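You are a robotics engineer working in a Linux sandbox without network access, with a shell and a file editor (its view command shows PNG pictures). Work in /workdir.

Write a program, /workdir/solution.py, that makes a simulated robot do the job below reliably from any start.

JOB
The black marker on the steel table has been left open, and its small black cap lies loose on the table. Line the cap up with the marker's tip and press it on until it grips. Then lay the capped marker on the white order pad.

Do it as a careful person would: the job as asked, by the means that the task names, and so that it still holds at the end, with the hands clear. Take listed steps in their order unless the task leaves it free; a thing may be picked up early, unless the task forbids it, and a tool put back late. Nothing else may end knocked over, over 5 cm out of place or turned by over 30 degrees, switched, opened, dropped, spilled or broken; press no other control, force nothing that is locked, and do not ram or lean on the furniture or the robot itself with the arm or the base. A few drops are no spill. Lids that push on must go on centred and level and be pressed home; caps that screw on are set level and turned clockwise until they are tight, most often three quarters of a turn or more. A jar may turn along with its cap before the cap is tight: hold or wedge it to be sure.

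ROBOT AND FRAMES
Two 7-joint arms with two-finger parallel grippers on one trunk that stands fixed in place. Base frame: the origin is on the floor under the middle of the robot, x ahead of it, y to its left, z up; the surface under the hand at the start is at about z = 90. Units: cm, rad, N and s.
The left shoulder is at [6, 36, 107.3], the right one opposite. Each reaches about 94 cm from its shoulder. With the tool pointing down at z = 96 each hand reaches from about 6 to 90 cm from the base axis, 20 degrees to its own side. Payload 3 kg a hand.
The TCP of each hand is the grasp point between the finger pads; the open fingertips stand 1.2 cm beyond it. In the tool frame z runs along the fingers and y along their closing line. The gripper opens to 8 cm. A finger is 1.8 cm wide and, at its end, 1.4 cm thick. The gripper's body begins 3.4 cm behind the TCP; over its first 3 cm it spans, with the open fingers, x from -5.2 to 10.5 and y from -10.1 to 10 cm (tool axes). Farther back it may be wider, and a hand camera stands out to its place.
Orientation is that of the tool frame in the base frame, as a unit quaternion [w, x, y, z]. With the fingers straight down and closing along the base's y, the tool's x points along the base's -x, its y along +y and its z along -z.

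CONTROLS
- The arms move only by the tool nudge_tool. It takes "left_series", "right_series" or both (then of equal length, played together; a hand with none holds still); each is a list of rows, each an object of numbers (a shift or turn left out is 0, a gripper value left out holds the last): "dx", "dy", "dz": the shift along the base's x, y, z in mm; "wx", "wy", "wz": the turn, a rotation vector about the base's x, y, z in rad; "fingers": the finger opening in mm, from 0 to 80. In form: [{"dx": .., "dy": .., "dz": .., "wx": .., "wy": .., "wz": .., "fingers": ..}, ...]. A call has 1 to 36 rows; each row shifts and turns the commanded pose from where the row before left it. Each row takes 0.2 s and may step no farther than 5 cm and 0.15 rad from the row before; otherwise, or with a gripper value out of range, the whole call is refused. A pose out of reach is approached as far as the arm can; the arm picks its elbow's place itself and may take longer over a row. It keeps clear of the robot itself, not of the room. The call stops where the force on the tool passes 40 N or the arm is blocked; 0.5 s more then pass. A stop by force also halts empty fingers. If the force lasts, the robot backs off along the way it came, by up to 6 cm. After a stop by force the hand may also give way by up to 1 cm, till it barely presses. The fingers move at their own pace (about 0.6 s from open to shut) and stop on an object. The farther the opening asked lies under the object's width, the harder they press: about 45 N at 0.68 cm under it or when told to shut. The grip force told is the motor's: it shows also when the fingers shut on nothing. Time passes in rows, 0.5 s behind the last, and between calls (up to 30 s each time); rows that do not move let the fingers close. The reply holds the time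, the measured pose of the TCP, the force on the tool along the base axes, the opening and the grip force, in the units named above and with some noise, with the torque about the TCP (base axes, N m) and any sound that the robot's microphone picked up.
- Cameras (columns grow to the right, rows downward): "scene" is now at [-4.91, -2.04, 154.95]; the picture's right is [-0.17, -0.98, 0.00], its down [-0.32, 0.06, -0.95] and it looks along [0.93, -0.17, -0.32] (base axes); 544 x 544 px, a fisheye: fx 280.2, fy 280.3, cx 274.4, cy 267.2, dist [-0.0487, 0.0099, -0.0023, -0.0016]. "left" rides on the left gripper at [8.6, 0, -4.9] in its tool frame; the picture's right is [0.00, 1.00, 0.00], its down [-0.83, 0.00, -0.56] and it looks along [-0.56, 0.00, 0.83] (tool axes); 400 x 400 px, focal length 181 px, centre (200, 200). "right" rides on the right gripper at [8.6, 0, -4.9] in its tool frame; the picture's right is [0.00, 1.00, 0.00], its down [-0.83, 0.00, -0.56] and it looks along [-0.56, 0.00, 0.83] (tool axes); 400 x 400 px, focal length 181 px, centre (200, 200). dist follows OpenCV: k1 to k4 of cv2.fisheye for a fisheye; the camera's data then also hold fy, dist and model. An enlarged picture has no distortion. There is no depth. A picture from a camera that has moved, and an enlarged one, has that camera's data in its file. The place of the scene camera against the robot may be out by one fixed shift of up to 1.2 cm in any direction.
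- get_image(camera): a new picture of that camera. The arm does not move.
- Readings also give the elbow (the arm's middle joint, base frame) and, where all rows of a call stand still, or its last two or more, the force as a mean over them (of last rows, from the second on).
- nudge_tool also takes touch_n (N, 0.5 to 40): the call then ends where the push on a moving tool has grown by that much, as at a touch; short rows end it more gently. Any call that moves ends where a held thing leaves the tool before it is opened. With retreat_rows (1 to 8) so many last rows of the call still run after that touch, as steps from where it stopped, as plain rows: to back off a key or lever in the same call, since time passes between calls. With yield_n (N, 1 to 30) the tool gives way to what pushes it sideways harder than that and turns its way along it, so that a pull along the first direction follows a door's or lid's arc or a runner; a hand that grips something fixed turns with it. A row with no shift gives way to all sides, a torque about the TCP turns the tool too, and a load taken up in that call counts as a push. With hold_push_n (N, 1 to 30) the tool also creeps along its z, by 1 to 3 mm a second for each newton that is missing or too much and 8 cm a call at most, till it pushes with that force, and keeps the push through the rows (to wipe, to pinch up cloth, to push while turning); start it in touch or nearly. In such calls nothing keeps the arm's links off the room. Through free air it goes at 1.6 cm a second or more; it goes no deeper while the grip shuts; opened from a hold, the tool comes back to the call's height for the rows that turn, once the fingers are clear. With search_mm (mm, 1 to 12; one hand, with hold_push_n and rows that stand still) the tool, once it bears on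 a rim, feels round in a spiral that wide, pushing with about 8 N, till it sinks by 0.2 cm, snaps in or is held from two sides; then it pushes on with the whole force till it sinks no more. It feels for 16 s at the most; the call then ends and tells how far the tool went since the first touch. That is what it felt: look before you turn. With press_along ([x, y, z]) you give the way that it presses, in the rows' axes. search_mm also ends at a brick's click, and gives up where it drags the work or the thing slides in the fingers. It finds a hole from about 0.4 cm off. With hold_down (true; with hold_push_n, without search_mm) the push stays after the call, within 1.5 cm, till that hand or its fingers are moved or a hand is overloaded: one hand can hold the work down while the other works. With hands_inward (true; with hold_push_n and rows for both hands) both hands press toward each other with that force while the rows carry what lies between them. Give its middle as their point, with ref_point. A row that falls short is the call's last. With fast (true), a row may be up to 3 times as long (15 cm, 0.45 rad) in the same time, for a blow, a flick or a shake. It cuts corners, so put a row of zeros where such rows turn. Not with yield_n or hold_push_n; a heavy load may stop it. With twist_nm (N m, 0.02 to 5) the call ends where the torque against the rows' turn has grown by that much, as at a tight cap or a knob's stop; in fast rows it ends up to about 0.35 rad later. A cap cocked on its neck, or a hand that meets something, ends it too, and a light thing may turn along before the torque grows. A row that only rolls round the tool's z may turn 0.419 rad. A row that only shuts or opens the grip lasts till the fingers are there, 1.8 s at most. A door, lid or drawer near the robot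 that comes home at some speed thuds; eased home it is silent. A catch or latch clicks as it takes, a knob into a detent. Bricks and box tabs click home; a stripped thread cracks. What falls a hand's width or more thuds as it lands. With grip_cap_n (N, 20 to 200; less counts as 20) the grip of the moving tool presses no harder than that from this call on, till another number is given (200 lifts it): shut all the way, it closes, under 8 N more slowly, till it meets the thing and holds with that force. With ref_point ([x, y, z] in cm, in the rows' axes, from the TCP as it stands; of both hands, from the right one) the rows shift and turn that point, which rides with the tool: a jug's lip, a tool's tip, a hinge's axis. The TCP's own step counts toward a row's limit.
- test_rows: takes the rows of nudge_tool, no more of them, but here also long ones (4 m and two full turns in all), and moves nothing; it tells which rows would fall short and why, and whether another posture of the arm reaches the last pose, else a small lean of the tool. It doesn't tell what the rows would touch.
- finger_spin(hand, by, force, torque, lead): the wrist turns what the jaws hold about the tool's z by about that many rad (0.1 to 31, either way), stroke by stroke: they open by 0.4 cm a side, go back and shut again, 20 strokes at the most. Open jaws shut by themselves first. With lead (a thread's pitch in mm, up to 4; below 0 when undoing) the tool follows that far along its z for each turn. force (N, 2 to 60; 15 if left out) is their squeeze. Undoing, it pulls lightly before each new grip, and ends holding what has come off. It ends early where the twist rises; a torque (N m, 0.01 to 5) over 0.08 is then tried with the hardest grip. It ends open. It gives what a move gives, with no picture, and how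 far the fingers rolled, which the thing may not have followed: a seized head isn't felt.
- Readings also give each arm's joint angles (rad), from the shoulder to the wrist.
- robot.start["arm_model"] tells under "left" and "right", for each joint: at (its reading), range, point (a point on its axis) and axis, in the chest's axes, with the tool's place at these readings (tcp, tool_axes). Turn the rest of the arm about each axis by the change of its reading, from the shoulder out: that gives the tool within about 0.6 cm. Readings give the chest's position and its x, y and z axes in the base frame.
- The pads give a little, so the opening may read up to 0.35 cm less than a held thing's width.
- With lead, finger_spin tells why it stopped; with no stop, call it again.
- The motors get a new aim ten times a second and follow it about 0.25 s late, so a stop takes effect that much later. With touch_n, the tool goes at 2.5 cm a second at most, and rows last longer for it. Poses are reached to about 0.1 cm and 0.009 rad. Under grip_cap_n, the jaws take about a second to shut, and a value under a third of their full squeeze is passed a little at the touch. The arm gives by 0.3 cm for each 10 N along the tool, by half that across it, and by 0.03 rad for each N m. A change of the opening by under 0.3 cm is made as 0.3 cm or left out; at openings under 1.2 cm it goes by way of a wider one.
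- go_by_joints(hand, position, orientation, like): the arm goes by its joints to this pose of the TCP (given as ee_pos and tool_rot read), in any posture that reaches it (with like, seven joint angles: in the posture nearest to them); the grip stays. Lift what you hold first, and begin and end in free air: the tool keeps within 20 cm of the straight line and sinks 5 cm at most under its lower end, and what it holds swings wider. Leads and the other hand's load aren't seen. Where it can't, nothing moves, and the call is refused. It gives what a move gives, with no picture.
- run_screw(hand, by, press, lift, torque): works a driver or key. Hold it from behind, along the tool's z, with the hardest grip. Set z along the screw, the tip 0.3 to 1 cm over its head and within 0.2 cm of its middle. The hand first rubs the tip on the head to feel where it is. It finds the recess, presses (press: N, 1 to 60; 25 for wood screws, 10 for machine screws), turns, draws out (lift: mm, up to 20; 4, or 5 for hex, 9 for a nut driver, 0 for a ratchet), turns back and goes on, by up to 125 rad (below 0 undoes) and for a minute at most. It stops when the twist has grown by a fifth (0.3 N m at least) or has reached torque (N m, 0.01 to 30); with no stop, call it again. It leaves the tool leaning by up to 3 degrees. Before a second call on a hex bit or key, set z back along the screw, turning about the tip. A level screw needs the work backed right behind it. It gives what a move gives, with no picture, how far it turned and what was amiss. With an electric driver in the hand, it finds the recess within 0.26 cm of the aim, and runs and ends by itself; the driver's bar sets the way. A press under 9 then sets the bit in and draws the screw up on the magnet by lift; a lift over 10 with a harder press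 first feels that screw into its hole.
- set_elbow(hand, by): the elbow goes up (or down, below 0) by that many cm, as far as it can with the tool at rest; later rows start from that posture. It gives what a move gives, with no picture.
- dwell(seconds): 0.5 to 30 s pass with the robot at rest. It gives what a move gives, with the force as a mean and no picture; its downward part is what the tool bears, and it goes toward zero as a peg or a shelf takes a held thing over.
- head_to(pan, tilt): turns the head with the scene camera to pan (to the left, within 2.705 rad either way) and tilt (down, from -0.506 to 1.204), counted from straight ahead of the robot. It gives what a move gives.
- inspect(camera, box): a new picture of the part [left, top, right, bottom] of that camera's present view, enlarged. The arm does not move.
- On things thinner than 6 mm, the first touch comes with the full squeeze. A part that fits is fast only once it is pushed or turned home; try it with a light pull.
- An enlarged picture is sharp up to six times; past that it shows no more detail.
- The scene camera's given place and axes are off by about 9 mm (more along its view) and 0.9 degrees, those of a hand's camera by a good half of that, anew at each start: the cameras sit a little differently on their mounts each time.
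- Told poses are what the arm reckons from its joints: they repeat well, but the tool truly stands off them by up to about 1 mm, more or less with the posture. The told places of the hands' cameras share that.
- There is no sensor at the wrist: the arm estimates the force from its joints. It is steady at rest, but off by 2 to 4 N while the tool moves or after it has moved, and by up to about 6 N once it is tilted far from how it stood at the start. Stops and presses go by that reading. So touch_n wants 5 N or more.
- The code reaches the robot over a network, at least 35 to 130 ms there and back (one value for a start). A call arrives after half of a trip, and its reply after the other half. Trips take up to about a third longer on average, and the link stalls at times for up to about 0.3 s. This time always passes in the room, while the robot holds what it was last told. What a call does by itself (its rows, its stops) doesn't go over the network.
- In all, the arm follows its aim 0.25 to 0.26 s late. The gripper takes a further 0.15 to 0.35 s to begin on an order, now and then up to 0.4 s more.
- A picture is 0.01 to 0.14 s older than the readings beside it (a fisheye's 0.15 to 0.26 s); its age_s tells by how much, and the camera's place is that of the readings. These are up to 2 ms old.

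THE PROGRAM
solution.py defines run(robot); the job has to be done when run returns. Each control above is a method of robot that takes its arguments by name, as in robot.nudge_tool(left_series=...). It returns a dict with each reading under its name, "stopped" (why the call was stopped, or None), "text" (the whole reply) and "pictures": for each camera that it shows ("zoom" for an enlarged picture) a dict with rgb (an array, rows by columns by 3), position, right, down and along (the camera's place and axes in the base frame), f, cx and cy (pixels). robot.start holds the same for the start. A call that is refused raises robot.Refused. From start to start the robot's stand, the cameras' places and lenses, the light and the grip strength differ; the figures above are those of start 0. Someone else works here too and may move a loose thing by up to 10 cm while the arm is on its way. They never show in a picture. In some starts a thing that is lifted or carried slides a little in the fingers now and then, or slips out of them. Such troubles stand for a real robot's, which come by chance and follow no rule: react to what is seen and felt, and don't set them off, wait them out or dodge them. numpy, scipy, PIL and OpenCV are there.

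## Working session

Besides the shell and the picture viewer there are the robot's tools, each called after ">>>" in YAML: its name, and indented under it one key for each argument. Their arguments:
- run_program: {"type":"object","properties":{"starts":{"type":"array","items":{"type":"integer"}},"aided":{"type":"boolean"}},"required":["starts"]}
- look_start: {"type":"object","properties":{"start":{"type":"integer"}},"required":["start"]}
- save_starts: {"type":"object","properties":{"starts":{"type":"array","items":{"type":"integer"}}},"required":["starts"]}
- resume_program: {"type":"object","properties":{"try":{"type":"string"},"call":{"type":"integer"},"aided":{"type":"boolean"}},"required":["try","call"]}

Start 0 reads:
t: 0.0
left_ee_pos: [57.38, 14.35, 112.38]
left_tool_rot: [0.0, 0.001, 1.0, 0.0]
left_contact_force: [0.0, 0.0, 0.0]
left_torque: [0.0, 0.0, 0.0]
left_finger_gap: 7.99
left_grip_force: 0.0
left_joint angles: [0.316, -0.005, 0.082, 1.936, 0.0, 1.21, 0.398]
left_elbow: [13.49, 32.8, 138.89]
right_ee_pos: [54.63, -24.66, 117.94]
right_tool_rot: [0.0, 0.0, 1.0, 0.0]
right_contact_force: [0.0, 0.0, 0.0]
right_torque: [0.0, 0.0, 0.0]
right_finger_gap: 7.99
right_grip_force: 0.0
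right_joint angles: [0.108, -0.199, 0.11, 2.012, 0.023, 1.328, 0.211]
right_elbow: [7.69, -34.9, 139.89]
chest position: [0.0, 0.0, 107.3]
chest axes: [[1.0, -0.0002, 0.0], [0.0002, 1.0, 0.0], [0.0, 0.0, 1.0]]
head pan, tilt: [-0.175, 0.33]
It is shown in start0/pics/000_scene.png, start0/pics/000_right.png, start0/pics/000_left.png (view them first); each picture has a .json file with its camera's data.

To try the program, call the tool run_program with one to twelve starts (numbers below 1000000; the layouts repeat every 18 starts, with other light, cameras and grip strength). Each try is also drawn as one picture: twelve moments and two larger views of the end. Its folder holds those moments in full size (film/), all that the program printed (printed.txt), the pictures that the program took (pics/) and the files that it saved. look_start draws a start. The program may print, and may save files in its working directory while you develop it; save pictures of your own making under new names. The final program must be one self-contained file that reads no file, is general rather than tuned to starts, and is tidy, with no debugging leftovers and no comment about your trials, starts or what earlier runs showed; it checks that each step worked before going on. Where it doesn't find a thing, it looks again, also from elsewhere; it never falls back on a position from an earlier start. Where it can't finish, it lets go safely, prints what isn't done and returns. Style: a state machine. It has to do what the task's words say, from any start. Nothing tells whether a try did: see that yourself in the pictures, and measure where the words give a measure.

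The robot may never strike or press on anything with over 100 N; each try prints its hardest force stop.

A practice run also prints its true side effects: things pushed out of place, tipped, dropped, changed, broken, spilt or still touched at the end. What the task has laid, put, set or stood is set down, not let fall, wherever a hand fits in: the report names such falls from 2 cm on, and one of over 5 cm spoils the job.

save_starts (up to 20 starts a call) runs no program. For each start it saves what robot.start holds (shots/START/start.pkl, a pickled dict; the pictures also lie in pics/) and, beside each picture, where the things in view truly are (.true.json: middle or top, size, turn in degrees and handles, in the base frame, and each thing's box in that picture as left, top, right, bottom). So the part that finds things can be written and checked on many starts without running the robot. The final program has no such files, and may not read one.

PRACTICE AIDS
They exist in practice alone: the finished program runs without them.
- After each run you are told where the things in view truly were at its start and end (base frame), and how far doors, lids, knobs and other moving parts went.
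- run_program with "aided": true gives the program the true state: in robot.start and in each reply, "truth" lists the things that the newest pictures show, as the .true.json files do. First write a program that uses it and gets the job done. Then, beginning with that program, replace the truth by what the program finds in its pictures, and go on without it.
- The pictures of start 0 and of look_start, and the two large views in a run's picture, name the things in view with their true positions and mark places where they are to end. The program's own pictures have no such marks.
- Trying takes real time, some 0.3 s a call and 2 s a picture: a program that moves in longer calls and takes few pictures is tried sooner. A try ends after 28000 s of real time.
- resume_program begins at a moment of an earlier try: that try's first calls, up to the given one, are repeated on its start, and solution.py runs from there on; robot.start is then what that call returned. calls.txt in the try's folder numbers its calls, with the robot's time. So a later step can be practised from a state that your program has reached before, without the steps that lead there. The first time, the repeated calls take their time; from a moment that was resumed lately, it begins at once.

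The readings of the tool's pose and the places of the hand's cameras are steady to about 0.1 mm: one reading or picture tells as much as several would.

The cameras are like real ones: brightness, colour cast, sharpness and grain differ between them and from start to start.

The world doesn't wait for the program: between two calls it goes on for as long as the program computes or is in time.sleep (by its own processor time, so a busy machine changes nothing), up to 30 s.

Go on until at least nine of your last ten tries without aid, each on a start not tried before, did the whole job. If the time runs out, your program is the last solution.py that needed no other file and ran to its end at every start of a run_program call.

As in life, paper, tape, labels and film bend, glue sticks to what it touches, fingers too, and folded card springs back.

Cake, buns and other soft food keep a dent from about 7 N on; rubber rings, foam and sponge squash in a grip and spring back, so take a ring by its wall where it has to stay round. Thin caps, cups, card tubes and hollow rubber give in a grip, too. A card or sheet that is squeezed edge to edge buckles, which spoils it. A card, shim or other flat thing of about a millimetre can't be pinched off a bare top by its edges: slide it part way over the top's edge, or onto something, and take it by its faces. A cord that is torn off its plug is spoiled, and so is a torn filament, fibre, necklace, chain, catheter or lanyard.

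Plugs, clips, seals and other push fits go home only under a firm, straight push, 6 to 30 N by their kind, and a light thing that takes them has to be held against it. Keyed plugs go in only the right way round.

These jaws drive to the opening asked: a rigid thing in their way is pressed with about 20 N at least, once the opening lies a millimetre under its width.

```bash
cd /workdir; ls -laR . | head -50; cat start0/pics/*.json; nproc; free -g; python3 -V
```

```text
.:
total 16
drwxr-xr-x  4 agent agent 4096 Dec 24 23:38 .
drwxr-xr-x 22 root  root  4096 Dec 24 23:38 ..
drwxr-xr-x  2 agent agent 4096 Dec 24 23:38 pics
drwxr-xr-x  3 agent agent 4096 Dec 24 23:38 start0

./pics:
total 8
drwxr-xr-x 2 agent agent 4096 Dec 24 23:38 .
drwxr-xr-x 4 agent agent 4096 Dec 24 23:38 ..

./start0:
total 12
drwxr-xr-x 3 agent agent 4096 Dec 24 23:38 .
drwxr-xr-x 4 agent agent 4096 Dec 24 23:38 ..
drwxr-xr-x 2 agent agent 4096 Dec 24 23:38 pics

./start0/pics:
total 892
drwxr-xr-x 2 agent agent   4096 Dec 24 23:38 .
drwxr-xr-x 3 agent agent   4096 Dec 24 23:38 ..
-rw-r--r-- 1 agent agent    191 Jan  1  1970 000_left.json
-rw-r--r-- 1 agent agent 219596 Jan  1  1970 000_left.png
-rw-r--r-- 1 agent agent    192 Jan  1  1970 000_right.json
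-rw-r--r-- 1 agent agent 265946 Jan  1  1970 000_right.png
-rw-r--r-- 1 agent agent    275 Jan  1  1970 000_scene.json
-rw-r--r-- 1 agent agent 402682 Jan  1  1970 000_scene.png
{"position": [48.83, 14.4, 117.2], "right": [-0.0003, 1.0, 0.0001], "down": [0.8266, 0.0002, 0.5628], "along": [0.5628, 0.0002, -0.8266], "f": 180.8, "cx": 200.0, "cy": 200.0, "age_s": 0.034}{"position": [45.99, -24.69, 122.9], "right": [-0.0016, 1.0, -0.0009], "down": [0.827, 0.0018, 0.5622], "along": [0.5622, 0.0003, -0.827], "f": 180.8, "cx": 200.0, "cy": 200.0, "age_s": 0.039}{"position": [-4.91, -2.04, 154.95], "right": [-0.1745, -0.9847, 0.0], "down": [-0.3187, 0.0565, -0.9462], "along": [0.9317, -0.1651, -0.3236], "f": 280.2, "cx": 274.4, "cy": 267.2, "fy": 280.3, "dist": [-0.0487, 0.0099, -0.0023, -0.0016], "model": "fisheye", "age_s": 0.213}2
               total        used        free      shared  buff/cache   available
Mem:               3           0           3           0           0           3
Swap:              0           0           0
Python 3.13.15
```

View /workdir/start0/pics/000_scene.png

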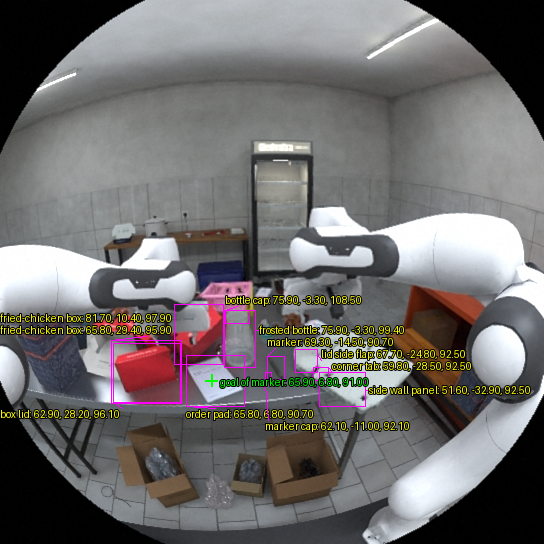

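View /workdir/start0/pics/000_left.png

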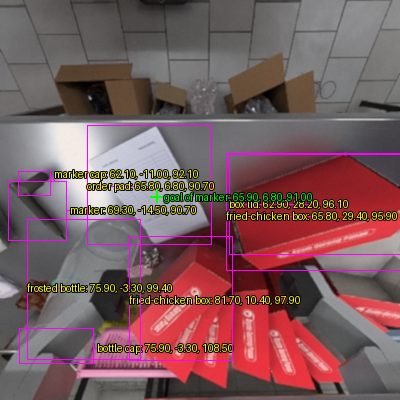

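View /workdir/start0/pics/000_right.png

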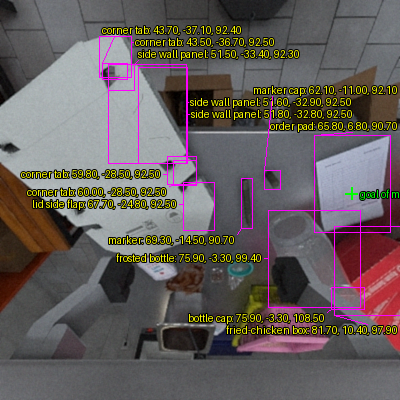

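>>> save_starts:
  starts: [0,1,2,3,4,5,6,7,8,9,10,11,12,13,14,15,16,17]

```text
shots/0: start.pkl, pics/000_scene.true.json, pics/000_right.true.json, pics/000_left.true.json
shots/1: start.pkl, pics/000_scene.true.json, pics/000_right.true.json, pics/000_left.true.json
shots/2: start.pkl, pics/000_scene.true.json, pics/000_right.true.json, pics/000_left.true.json
shots/3: start.pkl, pics/000_scene.true.json, pics/000_right.true.json, pics/000_left.true.json
shots/4: start.pkl, pics/000_scene.true.json, pics/000_right.true.json, pics/000_left.true.json
shots/5: start.pkl, pics/000_scene.true.json, pics/000_right.true.json, pics/000_left.true.json
shots/6: start.pkl, pics/000_scene.true.json, pics/000_right.true.json, pics/000_left.true.json
shots/7: start.pkl, pics/000_scene.true.json, pics/000_right.true.json, pics/000_left.true.json
shots/8: start.pkl, pics/000_scene.true.json, pics/000_right.true.json, pics/000_left.true.json
shots/9: start.pkl, pics/000_scene.true.json, pics/000_right.true.json, pics/000_left.true.json
shots/10: start.pkl, pics/000_scene.true.json, pics/000_right.true.json, pics/000_left.true.json
shots/11: start.pkl, pics/000_scene.true.json, pics/000_right.true.json, pics/000_left.true.json
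shots/12: start.pkl, pics/000_scene.true.json, pics/000_right.true.json, pics/000_left.true.json
shots/13: start.pkl, pics/000_scene.true.json, pics/000_right.true.json, pics/000_left.true.json
shots/14: start.pkl, pics/000_scene.true.json, pics/000_right.true.json, pics/000_left.true.json
shots/15: start.pkl, pics/000_scene.true.json, pics/000_right.true.json, pics/000_left.true.json
shots/16: start.pkl, pics/000_scene.true.json, pics/000_right.true.json, pics/000_left.true.json
shots/17: start.pkl, pics/000_scene.true.json, pics/000_right.true.json, pics/000_left.true.json
```

```bash
cd /workdir; ls shots/0 shots/0/pics; cat shots/0/pics/000_scene.true.json; echo; python3 -c "
import pickle
s=pickle.load(open('shots/0/start.pkl','rb'))
for k,v in s.items():
    if k=='pictures':
        for c,p in v.items(): print(c,{a:(b if a!='rgb' else b.shape) for a,b in p.items()})
    else: print(k,repr(v))
"
```

```text
shots/0:
pics
start.pkl

shots/0/pics:
000_left.json
000_left.png
000_left.true.json
000_right.json
000_right.png
000_right.true.json
000_scene.json
000_scene.png
000_scene.true.json
{"time_s": 0.0, "things": [{"name": "marker", "centre": [69.3, -14.5, 90.7], "size": [1.5, 1.5, 13.3], "yaw": -78.0, "tilt": 90, "foot_top_z": [89.8, 91.6], "box": [267, 356, 284, 379]}, {"name": "order pad", "centre": [65.8, 6.8, 90.7], "size": [12.2, 19.6, 1.5], "yaw": -66.0, "tilt": 0, "foot_top_z": [90.0, 91.5], "box": [186, 355, 244, 406]}, {"name": "box lid", "centre": [62.9, 28.2, 96.1], "handles": [[62.5, 28.0, 90.0]], "moves": "turns", "axis": [0.39, -0.92, 0.0], "pivot": [59.7, 37.0, 102.3], "now": 98.4, "shut_open": [98.0, 0.0], "box": [113, 343, 180, 402]}, {"name": "fried-chicken box", "centre": [65.8, 29.4, 95.9], "size": [19.6, 12.3, 6.3], "yaw": -67.0, "tilt": 85,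 "foot_top_z": [89.5, 102.3], "box": [111, 340, 181, 403]}, {"name": "bottle cap", "centre": [75.9, -3.3, 108.5], "size": [7.4, 7.4, 1.3], "yaw": -70.0, "tilt": 0, "foot_top_z": [107.8, 109.1], "box": [225, 310, 249, 323]}, {"name": "corner tab", "centre": [59.8, -28.5, 92.5], "handles": [[58.8, -26.1, 92.5]], "moves": "turns", "axis": [0.8, 0.6, 0.0], "pivot": [58.4, -32.6, 92.5], "now": 0.0, "shut_open": [89.0, 0.0], "box": [313, 367, 328, 380]}, {"name": "corner tab", "centre": [60.0, -28.5, 92.5], "handles": [[59.1, -26.0, 92.5]], "moves": "turns", "axis": [0.8, 0.59, 0.0], "pivot": [58.7, -32.5, 92.5], "now": -0.0, "shut_open": [89.0, 0.0]}, {"name": "side wall panel", "centre": [51.8, -32.8, 92.5], "handles": [[50.5, -30.2, 92.5]], "moves": "turns", "axis": [0.89, 0.45, 0.0], "pivot": [47.5, -38.2, 92.5], "now": -0.0, "shut_open": [80.0, 0.0]}, {"name": "side wall panel", "centre": [51.6, -32.9, 92.5], "handles": [[50.3, -30.4, 92.5]], "moves": "turns", "axis": [0.89, 0.46, 0.0], "pivot": [47.4, -38.4, 92.5], "now": -0.0, "shut_open": [80.0, 0.0], "box": [319, 372, 365, 406]}, {"name": "side wall panel", "centre": [51.5, -33.4, 92.3], "handles": [[50.2, -30.8, 92.3]], "moves": "turns", "axis": [0.88, 0.47, 0.0], "pivot": [47.3, -38.9, 92.3], "now": 0.0, "shut_open": [80.0, 0.0]}, {"name": "fried-chicken box", "centre": [81.7, 10.4, 97.9], "size": [19.6, 12.3, 6.3], "yaw": -44.0, "tilt": 71, "foot_top_z": [88.8, 107.0], "box": [174, 304, 223, 364]}, {"name": "lid side flap", "centre": [67.7, -24.8, 92.5], "handles": [[65.0, -23.3, 92.5]], "moves": "turns", "axis": [0.89, 0.46, 0.0], "pivot": [63.3, -29.5, 92.5], "now": -0.0, "shut_open": [101.0, 0.0], "box": [295, 349, 317, 372]}, {"name": "frosted bottle", "centre": [75.9, -3.3, 99.4], "size": [10.3, 10.3, 18.8], "yaw":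 -70.0, "tilt": 0, "foot_top_z": [90.0, 108.8], "box": [224, 310, 255, 367]}, {"name": "marker cap", "centre": [62.1, -11.0, 92.1], "size": [1.8, 2.0, 4.3], "yaw": -90.0, "tilt": 0, "foot_top_z": [90.0, 94.3], "box": [265, 372, 271, 385]}, {"name": "corner tab", "centre": [43.5, -36.7, 92.5], "handles": [[42.1, -34.6, 92.5]], "moves": "turns", "axis": [0.96, 0.29, 0.0], "pivot": [41.9, -39.8, 92.5], "now": 0.0, "shut_open": [89.0, 0.0]}, {"name": "corner tab", "centre": [43.7, -37.1, 92.4], "handles": [[42.3, -34.9, 92.4]], "moves": "turns", "axis": [0.96, 0.29, 0.0], "pivot": [42.2, -40.1, 92.4], "now": 0.0, "shut_open": [89.0, 0.0]}]}
stopped None
text 't: 0.0\nleft_ee_pos: [57.38, 14.35, 112.38]\nleft_tool_rot: [0.0, 0.001, 1.0, 0.0]\nleft_contact_force: [0.0, 0.0, 0.0]\nleft_torque: [0.0, 0.0, 0.0]\nleft_finger_gap: 7.99\nleft_grip_force: 0.0\nleft_joint angles: [0.316, -0.005, 0.082, 1.936, 0.0, 1.21, 0.398]\nleft_elbow: [13.49, 32.8, 138.89]\nright_ee_pos: [54.63, -24.66, 117.94]\nright_tool_rot: [0.0, 0.0, 1.0, 0.0]\nright_contact_force: [0.0, 0.0, 0.0]\nright_torque: [0.0, 0.0, 0.0]\nright_finger_gap: 7.99\nright_grip_force: 0.0\nright_joint angles: [0.108, -0.199, 0.11, 2.012, 0.023, 1.328, 0.211]\nright_elbow: [7.69, -34.9, 139.89]\nchest position: [0.0, 0.0, 107.3]\nchest axes: [[1.0, -0.0002, 0.0], [0.0002, 1.0, 0.0], [0.0, 0.0, 1.0]]\nhead pan, tilt: [-0.175, 0.33]'
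t 0.0
left_ee_pos [57.38, 14.35, 112.38]
left_tool_rot [0.0, 0.001, 1.0, 0.0]
left_contact_force [0.0, 0.0, 0.0]
left_torque [0.0, 0.0, 0.0]
left_finger_gap 7.99
left_grip_force 0.0
left_joint angles [0.316, -0.005, 0.082, 1.936, 0.0, 1.21, 0.398]
left_elbow [13.49, 32.8, 138.89]
right_ee_pos [54.63, -24.66, 117.94]
right_tool_rot [0.0, 0.0, 1.0, 0.0]
right_contact_force [0.0, 0.0, 0.0]
right_torque [0.0, 0.0, 0.0]
right_finger_gap 7.99
right_grip_force 0.0
right_joint angles [0.108, -0.199, 0.11, 2.012, 0.023, 1.328, 0.211]
right_elbow [7.69, -34.9, 139.89]
chest position [0.0, 0.0, 107.3]
chest axes [[1.0, -0.0002, 0.0], [0.0002, 1.0, 0.0], [0.0, 0.0, 1.0]]
head pan, tilt [-0.175, 0.33]
scene {'position': array([ -4.91,  -2.04, 154.95]), 'right': array([-0.1745, -0.9847,  0.    ]), 'down': array([-0.3187,  0.0565, -0.9462]), 'along': array([ 0.9317, -0.1651, -0.3236]), 'f': 280.2, 'cx': 274.4, 'cy': 267.2, 'fy': 280.3, 'dist': array([-0.0487,  0.0099, -0.0023, -0.0016]), 'model': 'fisheye', 'age_s': 0.213, 'rgb': (544, 544, 3)}
right {'position': array([ 45.99, -24.69, 122.9 ]), 'right': array([-1.6e-03,  1.0e+00, -9.0e-04]), 'down': array([0.827 , 0.0018, 0.5622]), 'along': array([ 5.622e-01,  3.000e-04, -8.270e-01]), 'f': 180.8, 'cx': 200.0, 'cy': 200.0, 'age_s': 0.039, 'rgb': (400, 400, 3)}
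left {'position': array([ 48.83,  14.4 , 117.2 ]), 'right': array([-3.e-04,  1.e+00,  1.e-04]), 'down': array([8.266e-01, 2.000e-04, 5.628e-01]), 'along': array([ 5.628e-01,  2.000e-04, -8.266e-01]), 'f': 180.8, 'cx': 200.0, 'cy': 200.0, 'age_s': 0.034, 'rgb': (400, 400, 3)}
arm_model {'left': {'at': [0.3166, -0.00454, 0.08221, 1.93627, -0.00035, 1.20969, 0.39794], 'range': [[-2.86234, 2.86234], [-1.72788, 1.72788], [-2.86234, 2.86234], [0.10472, 3.03687], [-2.86234, 2.86234], [-0.57596, 3.12414], [-3.64774, 2.07694]], 'point': [[6.0, 36.0, 0.0], [6.0, 36.0, 0.0], [5.87, 36.04, 31.6], [13.47, 32.84, 31.64], [49.26, 17.76, 25.79], [49.26, 17.76, 25.79], [57.37, 14.35, 15.09]], 'axis': [[0.0, 0.0, -1.0], [0.3113, 0.9503, 0.0], [0.0043, -0.0014, -1.0], [0.3883, 0.9215, 0.0004], [-0.8622, 0.3632, 0.3532], [0.3884, 0.9215, 0.0008], [-0.0004, -0.0007, 1.0]], 'slides': [False, False, False, False, False, False, False], 'tcp': [57.38, 14.36, 5.09], 'tool_axes': [[-1.0, 0.001, -0.0004], [0.001, 1.0, 0.0007], [0.0004, 0.0007, -1.0]]}, 'right': {'at': [0.10838, -0.19862, 0.11048, 2.01167, 0.02217, 1.32785, 0.21118], 'range': [[-2.86234, 2.86234], [-1.72788, 1.72788], [-2.86234, 2.86234], [0.10472, 3.03687], [-2.86234, 2.86234], [-0.57596, 3.12414], [-3.64774, 2.07694]], 'point': [[6.0, -36.0, 0.0], [6.0, -36.0, 0.0], [-0.2, -36.67, 30.98], [7.7, -34.9, 32.6], [46.04, -26.49, 31.34], [46.04, -26.49, 31.34], [54.64, -24.65, 20.64]], 'axis': [[0.0, 0.0, 1.0], [-0.1081, 0.9941, 0.0], [-0.1961, -0.0213, 0.9804], [-0.2149, 0.9764, -0.0217], [0.9489, 0.2035, -0.2411], [-0.2097, 0.9778, -0.0002], [-0.0004, -0.0003, -1.0]], 'slides': [False, False, False, False, False, False, False], 'tcp': [54.64, -24.65, 10.64], 'tool_axes': [[-1.0, -0.0001, 0.0004], [-0.0001, 1.0, -0.0003], [-0.0004, -0.0003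, -1.0]]}}
```

```bash
cd /workdir; cat > t_list.py <<'E'
import json,pickle,sys
for i in map(int,sys.argv[1:]):
    th={}
    for c in ['scene','left','right']:
        for t in json.load(open(f'shots/{i}/pics/000_{c}.true.json'))['things']:
            if 'size' in t: th[(t['name'],tuple(t['centre']))]=t
    s=pickle.load(open(f'shots/{i}/start.pkl','rb'))
    print('==',i,s['left_ee_pos'],s['right_ee_pos'],s['head pan, tilt'],s['pictures']['scene']['position'])
    for k in sorted(th):
        t=th[k]; print('   ',t['name'],t['centre'],t['size'],t['yaw'],t['tilt'],t['foot_top_z'])
E
python3 t_list.py $(seq 0 17)
python3 -c "
from PIL import Image
for g in range(3):
    im=Image.new('RGB',(1800,1200))
    for k in range(6):
        i=g*6+k
        a=Image.open(f'shots/{i}/pics/000_scene.png').crop((60,240,480,520)).resize((900,600),Image.LANCZOS) if 0 else Image.open(f'shots/{i}/pics/000_scene.png').resize((600,600))
        im.paste(a,(600*(k%3),600*(k//3)))
    im.save(f'pics/scenes{g}.png')
"
```

```text
== 0 [57.38, 14.35, 112.38] [54.63, -24.66, 117.94] [-0.175, 0.33] [ -4.91  -2.04 154.95]
    bottle cap [75.9, -3.3, 108.5] [7.4, 7.4, 1.3] -70.0 0 [107.8, 109.1]
    fried-chicken box [65.8, 29.4, 95.9] [19.6, 12.3, 6.3] -67.0 85 [89.5, 102.3]
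    fried-chicken box [81.7, 10.4, 97.9] [19.6, 12.3, 6.3] -44.0 71 [88.8, 107.0]
    frosted bottle [75.9, -3.3, 99.4] [10.3, 10.3, 18.8] -70.0 0 [90.0, 108.8]
    marker [69.3, -14.5, 90.7] [1.5, 1.5, 13.3] -78.0 90 [89.8, 91.6]
    marker cap [62.1, -11.0, 92.1] [1.8, 2.0, 4.3] -90.0 0 [90.0, 94.3]
    order pad [65.8, 6.8, 90.7] [12.2, 19.6, 1.5] -66.0 0 [90.0, 91.5]
== 1 [58.19, 30.19, 116.03] [62.07, -25.98, 117.65] [0.136, 0.391] [ -4.94   1.56 154.24]
    blue-backed box blank [62.3, -39.0, 92.5] [19.0, 12.5, 0.1] -63.0 0 [92.5, 92.5]
    fried-chicken box [70.8, 34.4, 95.9] [19.6, 12.3, 6.3] -67.0 85 [89.5, 102.3]
    marker [74.3, -9.5, 90.7] [1.5, 1.5, 13.3] -78.0 90 [89.8, 91.6]
    order pad [70.8, 11.8, 90.7] [12.2, 19.6, 1.5] -66.0 0 [90.0, 91.5]
    stiff spare blank [68.4, -35.9, 91.9] [30.6, 37.9, 0.1] -62.0 0 [91.9, 92.0]
    stiff spare blank [68.6, -36.1, 92.2] [30.6, 37.9, 0.1] -62.0 0 [92.1, 92.2]
    stiff spare blank [68.6, -35.8, 92.0] [30.6, 37.9, 0.1] -61.0 0 [91.9, 92.0]
== 2 [49.02, 25.98, 116.03] [51.34, -18.52, 110.55] [-0.253, 0.438] [ -5.31  -2.86 153.71]
    blue-backed box blank [57.3, -39.0, 92.5] [19.0, 12.5, 0.1] -63.0 0 [92.5, 92.5]
    marker [69.3, -9.5, 90.7] [1.5, 1.5, 13.3] -78.0 90 [89.8, 91.6]
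    marker cap [62.1, -6.0, 92.1] [1.8, 2.0, 4.3] -90.0 0 [90.0, 94.3]
    order pad [65.8, 11.8, 90.7] [12.2, 19.6, 1.5] -66.0 0 [90.0, 91.5]
== 3 [66.66, 17.1, 113.99] [59.21, -36.36, 111.18] [0.026, 0.469] [ -5.03   0.29 153.34]
    blue-backed box blank [57.3, -44.0, 92.5] [19.0, 12.5, 0.1] -63.0 0 [92.5, 92.5]
    marker [69.3, -14.5, 90.7] [1.5, 1.5, 13.3] -78.0 90 [89.8, 91.6]
    order pad [65.8, 6.8, 90.7] [12.2, 19.6, 1.5] -66.0 0 [90.0, 91.5]
    stiff spare blank [63.4, -40.9, 91.9] [30.6, 37.9, 0.1] -62.0 0 [91.9, 92.0]
    stiff spare blank [63.6, -41.1, 92.2] [30.6, 37.9, 0.1] -62.0 0 [92.1, 92.2]
    stiff spare blank [63.6, -40.8, 92.0] [30.6, 37.9, 0.1] -61.0 0 [91.9, 92.0]
== 4 [57.46, 28.59, 119.51] [63.88, -19.9, 113.06] [0.113, 0.251] [ -4.74   1.34 155.87]
    marker [74.3, -9.5, 90.7] [1.5, 1.5, 13.3] -78.0 90 [89.8, 91.6]
    marker cap [67.1, -6.0, 92.1] [1.8, 2.0, 4.3] -90.0 0 [90.0, 94.3]
    order pad [70.8, 11.8, 90.7] [12.2, 19.6, 1.5] -66.0 0 [90.0, 91.5]
    stiff spare blank [68.4, -35.9, 91.9] [30.6, 37.9, 0.1] -62.0 0 [91.9, 92.0]
    stiff spare blank [68.6, -35.8, 92.0] [30.6, 37.9, 0.1] -61.0 0 [91.9, 92.0]
== 5 [48.21, 20.12, 109.34] [62.91, -25.7, 119.33] [0.134, 0.787] [ -6.61   1.32 149.93]
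    fried-chicken box [65.8, 34.4, 95.9] [19.6, 12.3, 6.3] -67.0 85 [89.5, 102.3]
    marker [69.3, -9.5, 90.7] [1.5, 1.5, 13.3] -78.0 90 [89.8, 91.6]
    order pad [65.8, 11.8, 90.7] [12.2, 19.6, 1.5] -66.0 0 [90.0, 91.5]
    stiff spare blank [63.4, -35.8, 91.9] [30.6, 37.9, 0.1] -62.0 0 [91.9, 92.0]
    stiff spare blank [63.6, -36.1, 92.2] [30.6, 37.9, 0.1] -62.0 0 [92.1, 92.2]
    stiff spare blank [63.6, -35.8, 92.0] [30.6, 37.9, 0.1] -61.0 0 [91.9, 92.0]
== 6 [62.12, 15.55, 114.31] [51.44, -30.57, 118.94] [-0.452, 1.056] [ -9.36  -3.41 147.54]
    bottle cap [75.9, -3.3, 108.5] [7.4, 7.4, 1.3] -70.0 0 [107.8, 109.1]
    fried-chicken box [65.8, 29.4, 95.9] [19.6, 12.3, 6.3] -67.0 85 [89.5, 102.3]
    fried-chicken box [81.7, 10.5, 97.9] [19.6, 12.3, 6.3] -44.0 71 [88.8, 107.0]
    fried-chicken box [85.9, 12.3, 99.4] [19.6, 12.3, 6.3] -21.0 77 [89.9, 108.8]
    frosted bottle [75.9, -3.3, 99.4] [10.3, 10.3, 18.8] -70.0 0 [90.0, 108.8]
    marker [69.3, -14.5, 90.7] [1.5, 1.5, 13.3] -78.0 90 [89.8, 91.6]
    order pad [65.8, 6.8, 90.7] [12.2, 19.6, 1.5] -66.0 0 [90.0, 91.5]
== 7 [61.48, 22.91, 109.62] [62.81, -20.42, 118.94] [0.447, 0.541] [ -6.36   4.8  152.54]
    bottle cap [80.9, 1.7, 108.5] [7.4, 7.4, 1.3] -70.0 0 [107.8, 109.1]
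    fried-chicken box [70.8, 34.4, 95.9] [19.6, 12.3, 6.3] -67.0 85 [89.5, 102.3]
    fried-chicken box [86.7, 15.4, 97.9] [19.6, 12.3, 6.3] -44.0 71 [88.8, 107.0]
    frosted bottle [80.9, 1.7, 99.4] [10.3, 10.3, 18.8] -70.0 0 [90.0, 108.8]
    marker [74.3, -9.5, 90.7] [1.5, 1.5, 13.3] -78.0 90 [89.8, 91.6]
    marker cap [67.1, -6.0, 92.1] [1.8, 2.0, 4.3] -90.0 0 [90.0, 94.3]
    order pad [70.8, 11.8, 90.7] [12.2, 19.6, 1.5] -66.0 0 [90.0, 91.5]
    stiff spare blank [68.6, -35.8, 92.0] [30.6, 37.9, 0.1] -61.0 0 [91.9, 92.0]
== 8 [52.9, 18.13, 119.4] [57.32, -17.85, 119.16] [-0.147, 0.923] [ -7.57  -1.3  148.66]
    bottle cap [75.9, 1.7, 108.5] [7.4, 7.4, 1.3] -70.0 0 [107.8, 109.1]
    fried-chicken box [65.8, 34.4, 95.9] [19.6, 12.3, 6.3] -67.0 85 [89.5, 102.3]
    marker [69.3, -9.5, 90.7] [1.5, 1.5, 13.3] -78.0 90 [89.8, 91.6]
    marker cap [62.1, -6.0, 92.1] [1.8, 2.0, 4.3] -90.0 0 [90.0, 94.3]
    order pad [65.8, 11.8, 90.7] [12.2, 19.6, 1.5] -66.0 0 [90.0, 91.5]
== 9 [55.97, 14.11, 112.08] [62.2, -30.59, 118.33] [0.375, 0.469] [ -5.81   4.17 153.35]
    bottle cap [75.9, -3.3, 108.5] [7.4, 7.4, 1.3] -70.0 0 [107.8, 109.1]
    fried-chicken box [65.8, 29.4, 95.9] [19.6, 12.3, 6.3] -67.0 85 [89.5, 102.3]
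    marker [69.3, -14.5, 90.7] [1.5, 1.5, 13.3] -78.0 90 [89.8, 91.6]
    order pad [65.8, 6.8, 90.7] [12.2, 19.6, 1.5] -66.0 0 [90.0, 91.5]
    stiff spare blank [63.4, -40.9, 91.9] [30.6, 37.9, 0.1] -62.0 0 [91.9, 92.0]
    stiff spare blank [63.6, -41.1, 92.2] [30.6, 37.9, 0.1] -62.0 0 [92.1, 92.2]
    stiff spare blank [63.6, -40.8, 92.0] [30.6, 37.9, 0.1] -61.0 0 [91.9, 92.0]
== 10 [59.8, 27.05, 111.53] [57.9, -28.91, 114.96] [0.079, 0.25] [ -4.69   0.92 155.88]
    blue-backed box blank [62.3, -39.0, 92.5] [19.0, 12.5, 0.1] -63.0 0 [92.5, 92.5]
    fried-chicken box [70.8, 34.4, 95.9] [19.6, 12.3, 6.3] -67.0 85 [89.5, 102.3]
    marker [74.3, -9.5, 90.7] [1.5, 1.5, 13.3] -78.0 90 [89.8, 91.6]
    order pad [70.8, 11.8, 90.7] [12.2, 19.6, 1.5] -66.0 0 [90.0, 91.5]
    stiff spare blank [68.6, -36.1, 92.2] [30.6, 37.9, 0.1] -62.0 0 [92.1, 92.2]
== 11 [63.06, 21.42, 119.0] [58.88, -17.81, 119.1] [0.265, 0.391] [ -5.24   3.04 154.24]
    bottle cap [75.9, 1.7, 108.5] [7.4, 7.4, 1.3] -70.0 0 [107.8, 109.1]
    fried-chicken box [65.8, 34.4, 95.9] [19.6, 12.3, 6.3] -67.0 85 [89.5, 102.3]
    fried-chicken box [81.7, 15.4, 97.9] [19.6, 12.3, 6.3] -44.0 71 [88.8, 107.0]
    fried-chicken box [85.9, 17.3, 99.4] [19.6, 12.3, 6.3] -21.0 77 [89.9, 108.8]
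    fried-chicken box [86.5, 27.9, 99.5] [19.6, 12.3, 6.3] 7.0 85 [90.3, 108.8]
    fried-chicken box [87.5, 21.5, 99.9] [19.6, 12.3, 6.3] -3.0 82 [90.5, 109.2]
    marker [69.3, -9.5, 90.7] [1.5, 1.5, 13.3] -78.0 90 [89.8, 91.6]
    marker cap [62.1, -6.0, 92.1] [1.8, 2.0, 4.3] -90.0 0 [90.0, 94.3]
    order pad [65.8, 11.8, 90.7] [12.2, 19.6, 1.5] -66.0 0 [90.0, 91.5]
== 12 [52.43, 28.07, 109.36] [52.0, -24.04, 118.8] [-0.115, 0.918] [ -7.5   -1.03 148.71]
    blue-backed box blank [62.3, -39.0, 92.5] [19.0, 12.5, 0.1] -63.0 0 [92.5, 92.5]
    fried-chicken box [70.8, 34.4, 95.9] [19.6, 12.3, 6.3] -67.0 85 [89.5, 102.3]
    marker [74.3, -9.5, 90.7] [1.5, 1.5, 13.3] -78.0 90 [89.8, 91.6]
    order pad [70.8, 11.8, 90.7] [12.2, 19.6, 1.5] -66.0 0 [90.0, 91.5]
    stiff spare blank [68.4, -35.9, 91.9] [30.6, 37.9, 0.1] -62.0 0 [91.9, 92.0]
== 13 [54.2, 29.28, 113.07] [53.76, -18.8, 114.62] [-0.099, 0.326] [ -4.78  -1.16 154.99]
    fried-chicken box [65.8, 34.4, 95.9] [19.6, 12.3, 6.3] -67.0 85 [89.5, 102.3]
    marker [69.3, -9.5, 90.7] [1.5, 1.5, 13.3] -78.0 90 [89.8, 91.6]
    marker cap [62.1, -6.0, 92.1] [1.8, 2.0, 4.3] -90.0 0 [90.0, 94.3]
    order pad [65.8, 11.8, 90.7] [12.2, 19.6, 1.5] -66.0 0 [90.0, 91.5]
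== 14 [52.09, 19.45, 116.95] [57.54, -18.4, 119.61] [0.127, 0.435] [ -5.03   1.46 153.73]
    bottle cap [75.9, 1.7, 108.5] [7.4, 7.4, 1.3] -70.0 0 [107.8, 109.1]
    fried-chicken box [65.8, 34.4, 95.9] [19.6, 12.3, 6.3] -67.0 85 [89.5, 102.3]
    marker [69.3, -9.5, 90.7] [1.5, 1.5, 13.3] -78.0 90 [89.8, 91.6]
    marker cap [62.1, -6.0, 92.1] [1.8, 2.0, 4.3] -90.0 0 [90.0, 94.3]
    order pad [65.8, 11.8, 90.7] [12.2, 19.6, 1.5] -66.0 0 [90.0, 91.5]
    stiff spare blank [63.4, -35.8, 91.9] [30.6, 37.9, 0.1] -62.0 0 [91.9, 92.0]
    stiff spare blank [63.6, -36.1, 92.2] [30.6, 37.9, 0.1] -62.0 0 [92.1, 92.2]
    stiff spare blank [63.6, -35.8, 92.0] [30.6, 37.9, 0.1] -61.0 0 [91.9, 92.0]
== 15 [45.01, 25.02, 114.76] [62.58, -29.82, 114.88] [0.433, 0.686] [ -6.89   4.4  150.97]
    marker [69.3, -9.5, 90.7] [1.5, 1.5, 13.3] -78.0 90 [89.8, 91.6]
    order pad [65.8, 11.8, 90.7] [12.2, 19.6, 1.5] -66.0 0 [90.0, 91.5]
    stiff spare blank [63.4, -35.9, 91.9] [30.6, 37.9, 0.1] -62.0 0 [91.9, 92.0]
    stiff spare blank [63.5, -36.3, 91.6] [30.6, 37.9, 0.1] -64.0 0 [91.5, 91.6]
    stiff spare blank [63.5, -35.9, 91.9] [30.6, 37.9, 0.1] -63.0 0 [91.8, 91.9]
    stiff spare blank [63.5, -35.7, 91.2] [30.6, 37.9, 0.1] -62.0 0 [91.2, 91.3]
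    stiff spare blank [63.6, -36.1, 92.2] [30.6, 37.9, 0.1] -62.0 0 [92.1, 92.2]
    stiff spare blank [63.6, -36.0, 91.3] [30.6, 37.9, 0.1] -63.0 0 [91.3, 91.3]
    stiff spare blank [63.6, -35.8, 92.0] [30.6, 37.9, 0.1] -61.0 0 [91.9, 92.0]
    stiff spare blank [63.7, -36.0, 91.4] [30.6, 37.9, 0.1] -63.0 0 [91.4, 91.4]
== 16 [56.34, 31.01, 114.16] [63.22, -28.94, 114.24] [-0.098, 0.511] [ -5.22  -1.09 152.86]
    fried-chicken box [65.8, 34.4, 95.9] [19.6, 12.3, 6.3] -67.0 85 [89.5, 102.3]
    marker [69.3, -9.5, 90.7] [1.5, 1.5, 13.3] -78.0 90 [89.8, 91.6]
    order pad [65.8, 11.8, 90.7] [12.2, 19.6, 1.5] -66.0 0 [90.0, 91.5]
    stiff spare blank [63.4, -35.9, 91.9] [30.6, 37.9, 0.1] -62.0 0 [91.9, 92.0]
    stiff spare blank [63.5, -36.3, 91.6] [30.6, 37.9, 0.1] -64.0 0 [91.5, 91.6]
    stiff spare blank [63.6, -36.1, 92.2] [30.6, 37.9, 0.1] -62.0 0 [92.1, 92.2]
    stiff spare blank [63.6, -35.8, 92.0] [30.6, 37.9, 0.1] -61.0 0 [91.9, 92.0]
== 17 [64.93, 22.56, 113.95] [64.46, -25.71, 119.56] [0.168, 0.944] [ -7.76   1.46 148.47]
    bottle cap [75.9, 1.7, 108.5] [7.4, 7.4, 1.3] -70.0 0 [107.8, 109.1]
    fried-chicken box [65.8, 34.4, 95.9] [19.6, 12.3, 6.3] -67.0 85 [89.5, 102.3]
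    fried-chicken box [80.4, 40.0, 98.2] [19.6, 12.3, 6.3] 54.0 95 [90.7, 105.8]
    fried-chicken box [81.7, 15.4, 97.9] [19.6, 12.3, 6.3] -44.0 71 [88.8, 107.0]
    fried-chicken box [85.9, 17.3, 99.4] [19.6, 12.3, 6.3] -21.0 77 [89.9, 108.8]
    fried-chicken box [86.5, 27.9, 99.5] [19.6, 12.3, 6.3] 7.0 85 [90.3, 108.8]
    fried-chicken box [87.5, 21.5, 99.9] [19.6, 12.3, 6.3] -3.0 82 [90.5, 109.2]
    marker [69.3, -9.5, 90.7] [1.5, 1.5, 13.3] -78.0 90 [89.8, 91.6]
    order pad [65.8, 11.8, 90.7] [12.2, 19.6, 1.5] -66.0 0 [90.0, 91.5]
```

View /workdir/pics/scenes0.png

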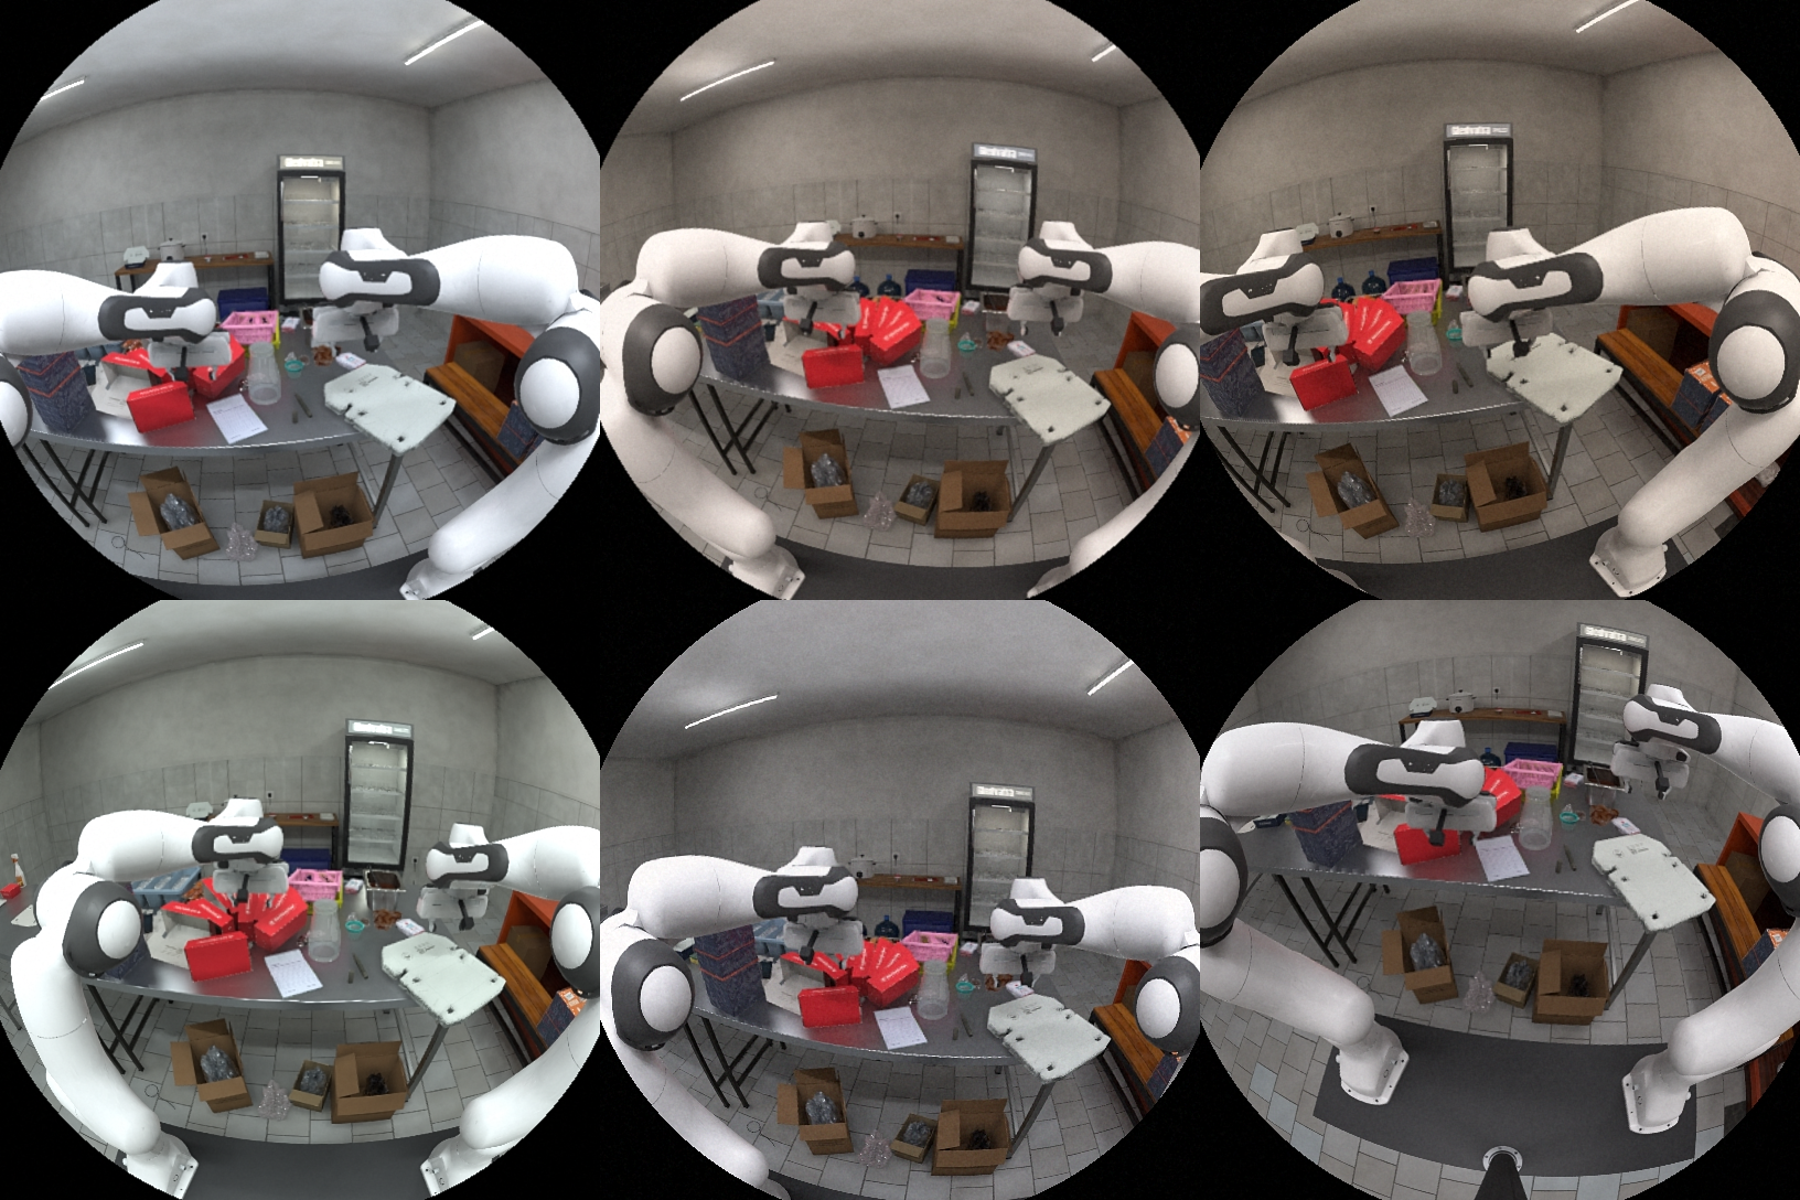

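```bash
cd /workdir; cat > solution.py <<'E'
import numpy as np
from scipy.spatial.transform import Rotation as Rot
def q2R(q): return Rot.from_quat([q[1],q[2],q[3],q[0]]).as_matrix()
def proj(p,X):
    d=np.asarray(X,float)-p['position']
    return np.array([p['cx']+p['f']*d@p['right']/(d@p['along']),p['cy']+p['f']*d@p['down']/(d@p['along'])])
class S: pass
def run(robot):
    s=S(); s.r=robot.start
    def move(h,pos,R=None):
        p0=np.array(s.r[h+'_ee_pos']);R0=q2R(s.r[h+'_tool_rot'])
        w=Rot.from_matrix((R if R is not None else R0)@R0.T).as_rotvec()
        d=(np.array(pos)-p0)*10
        n=int(max(1,np.ceil(np.linalg.norm(d)/30),np.ceil(np.linalg.norm(w)/0.12)))
        rows=[dict(dx=d[0]/n,dy=d[1]/n,dz=d[2]/n,wx=w[0]/n,wy=w[1]/n,wz=w[2]/n)]*n
        s.r=robot.nudge_tool(**{h+'_series':rows}); print(s.r['text']); print(list(s.r['pictures']))
    def zoom(cam,X,half):
        p=robot.get_image(camera=cam)['pictures'][cam]
        u=proj(p,X)
        r=robot.inspect(camera=cam,box=[int(u[0]-half),int(u[1]-half),int(u[0]+half),int(u[1]+half)])
        print(r['text']); print({k:(v if k!='rgb' else v.shape) for k,v in r['pictures']['zoom'].items()})
    move('left',[45,30,120])
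    move('right',[60,-14,113])
    zoom('right',[62.1,-11,92.1],35)
    zoom('right',[69.3,-14.5,90.7],60)
    move('right',[61,-15,101])
    zoom('right',[62.1,-11,92.1],50)
    zoom('right',[69.3,-14.5,90.7],80)
    r=robot.head_to(pan=-0.15,tilt=0.75)
    print(r['text'],list(r['pictures']))
    r=robot.inspect(camera='scene',box=[200,190,340,330])
    print({k:(v if k!='rgb' else v.shape) for k,v in r['pictures']['zoom'].items()})
E
```

```text
(no output)
```

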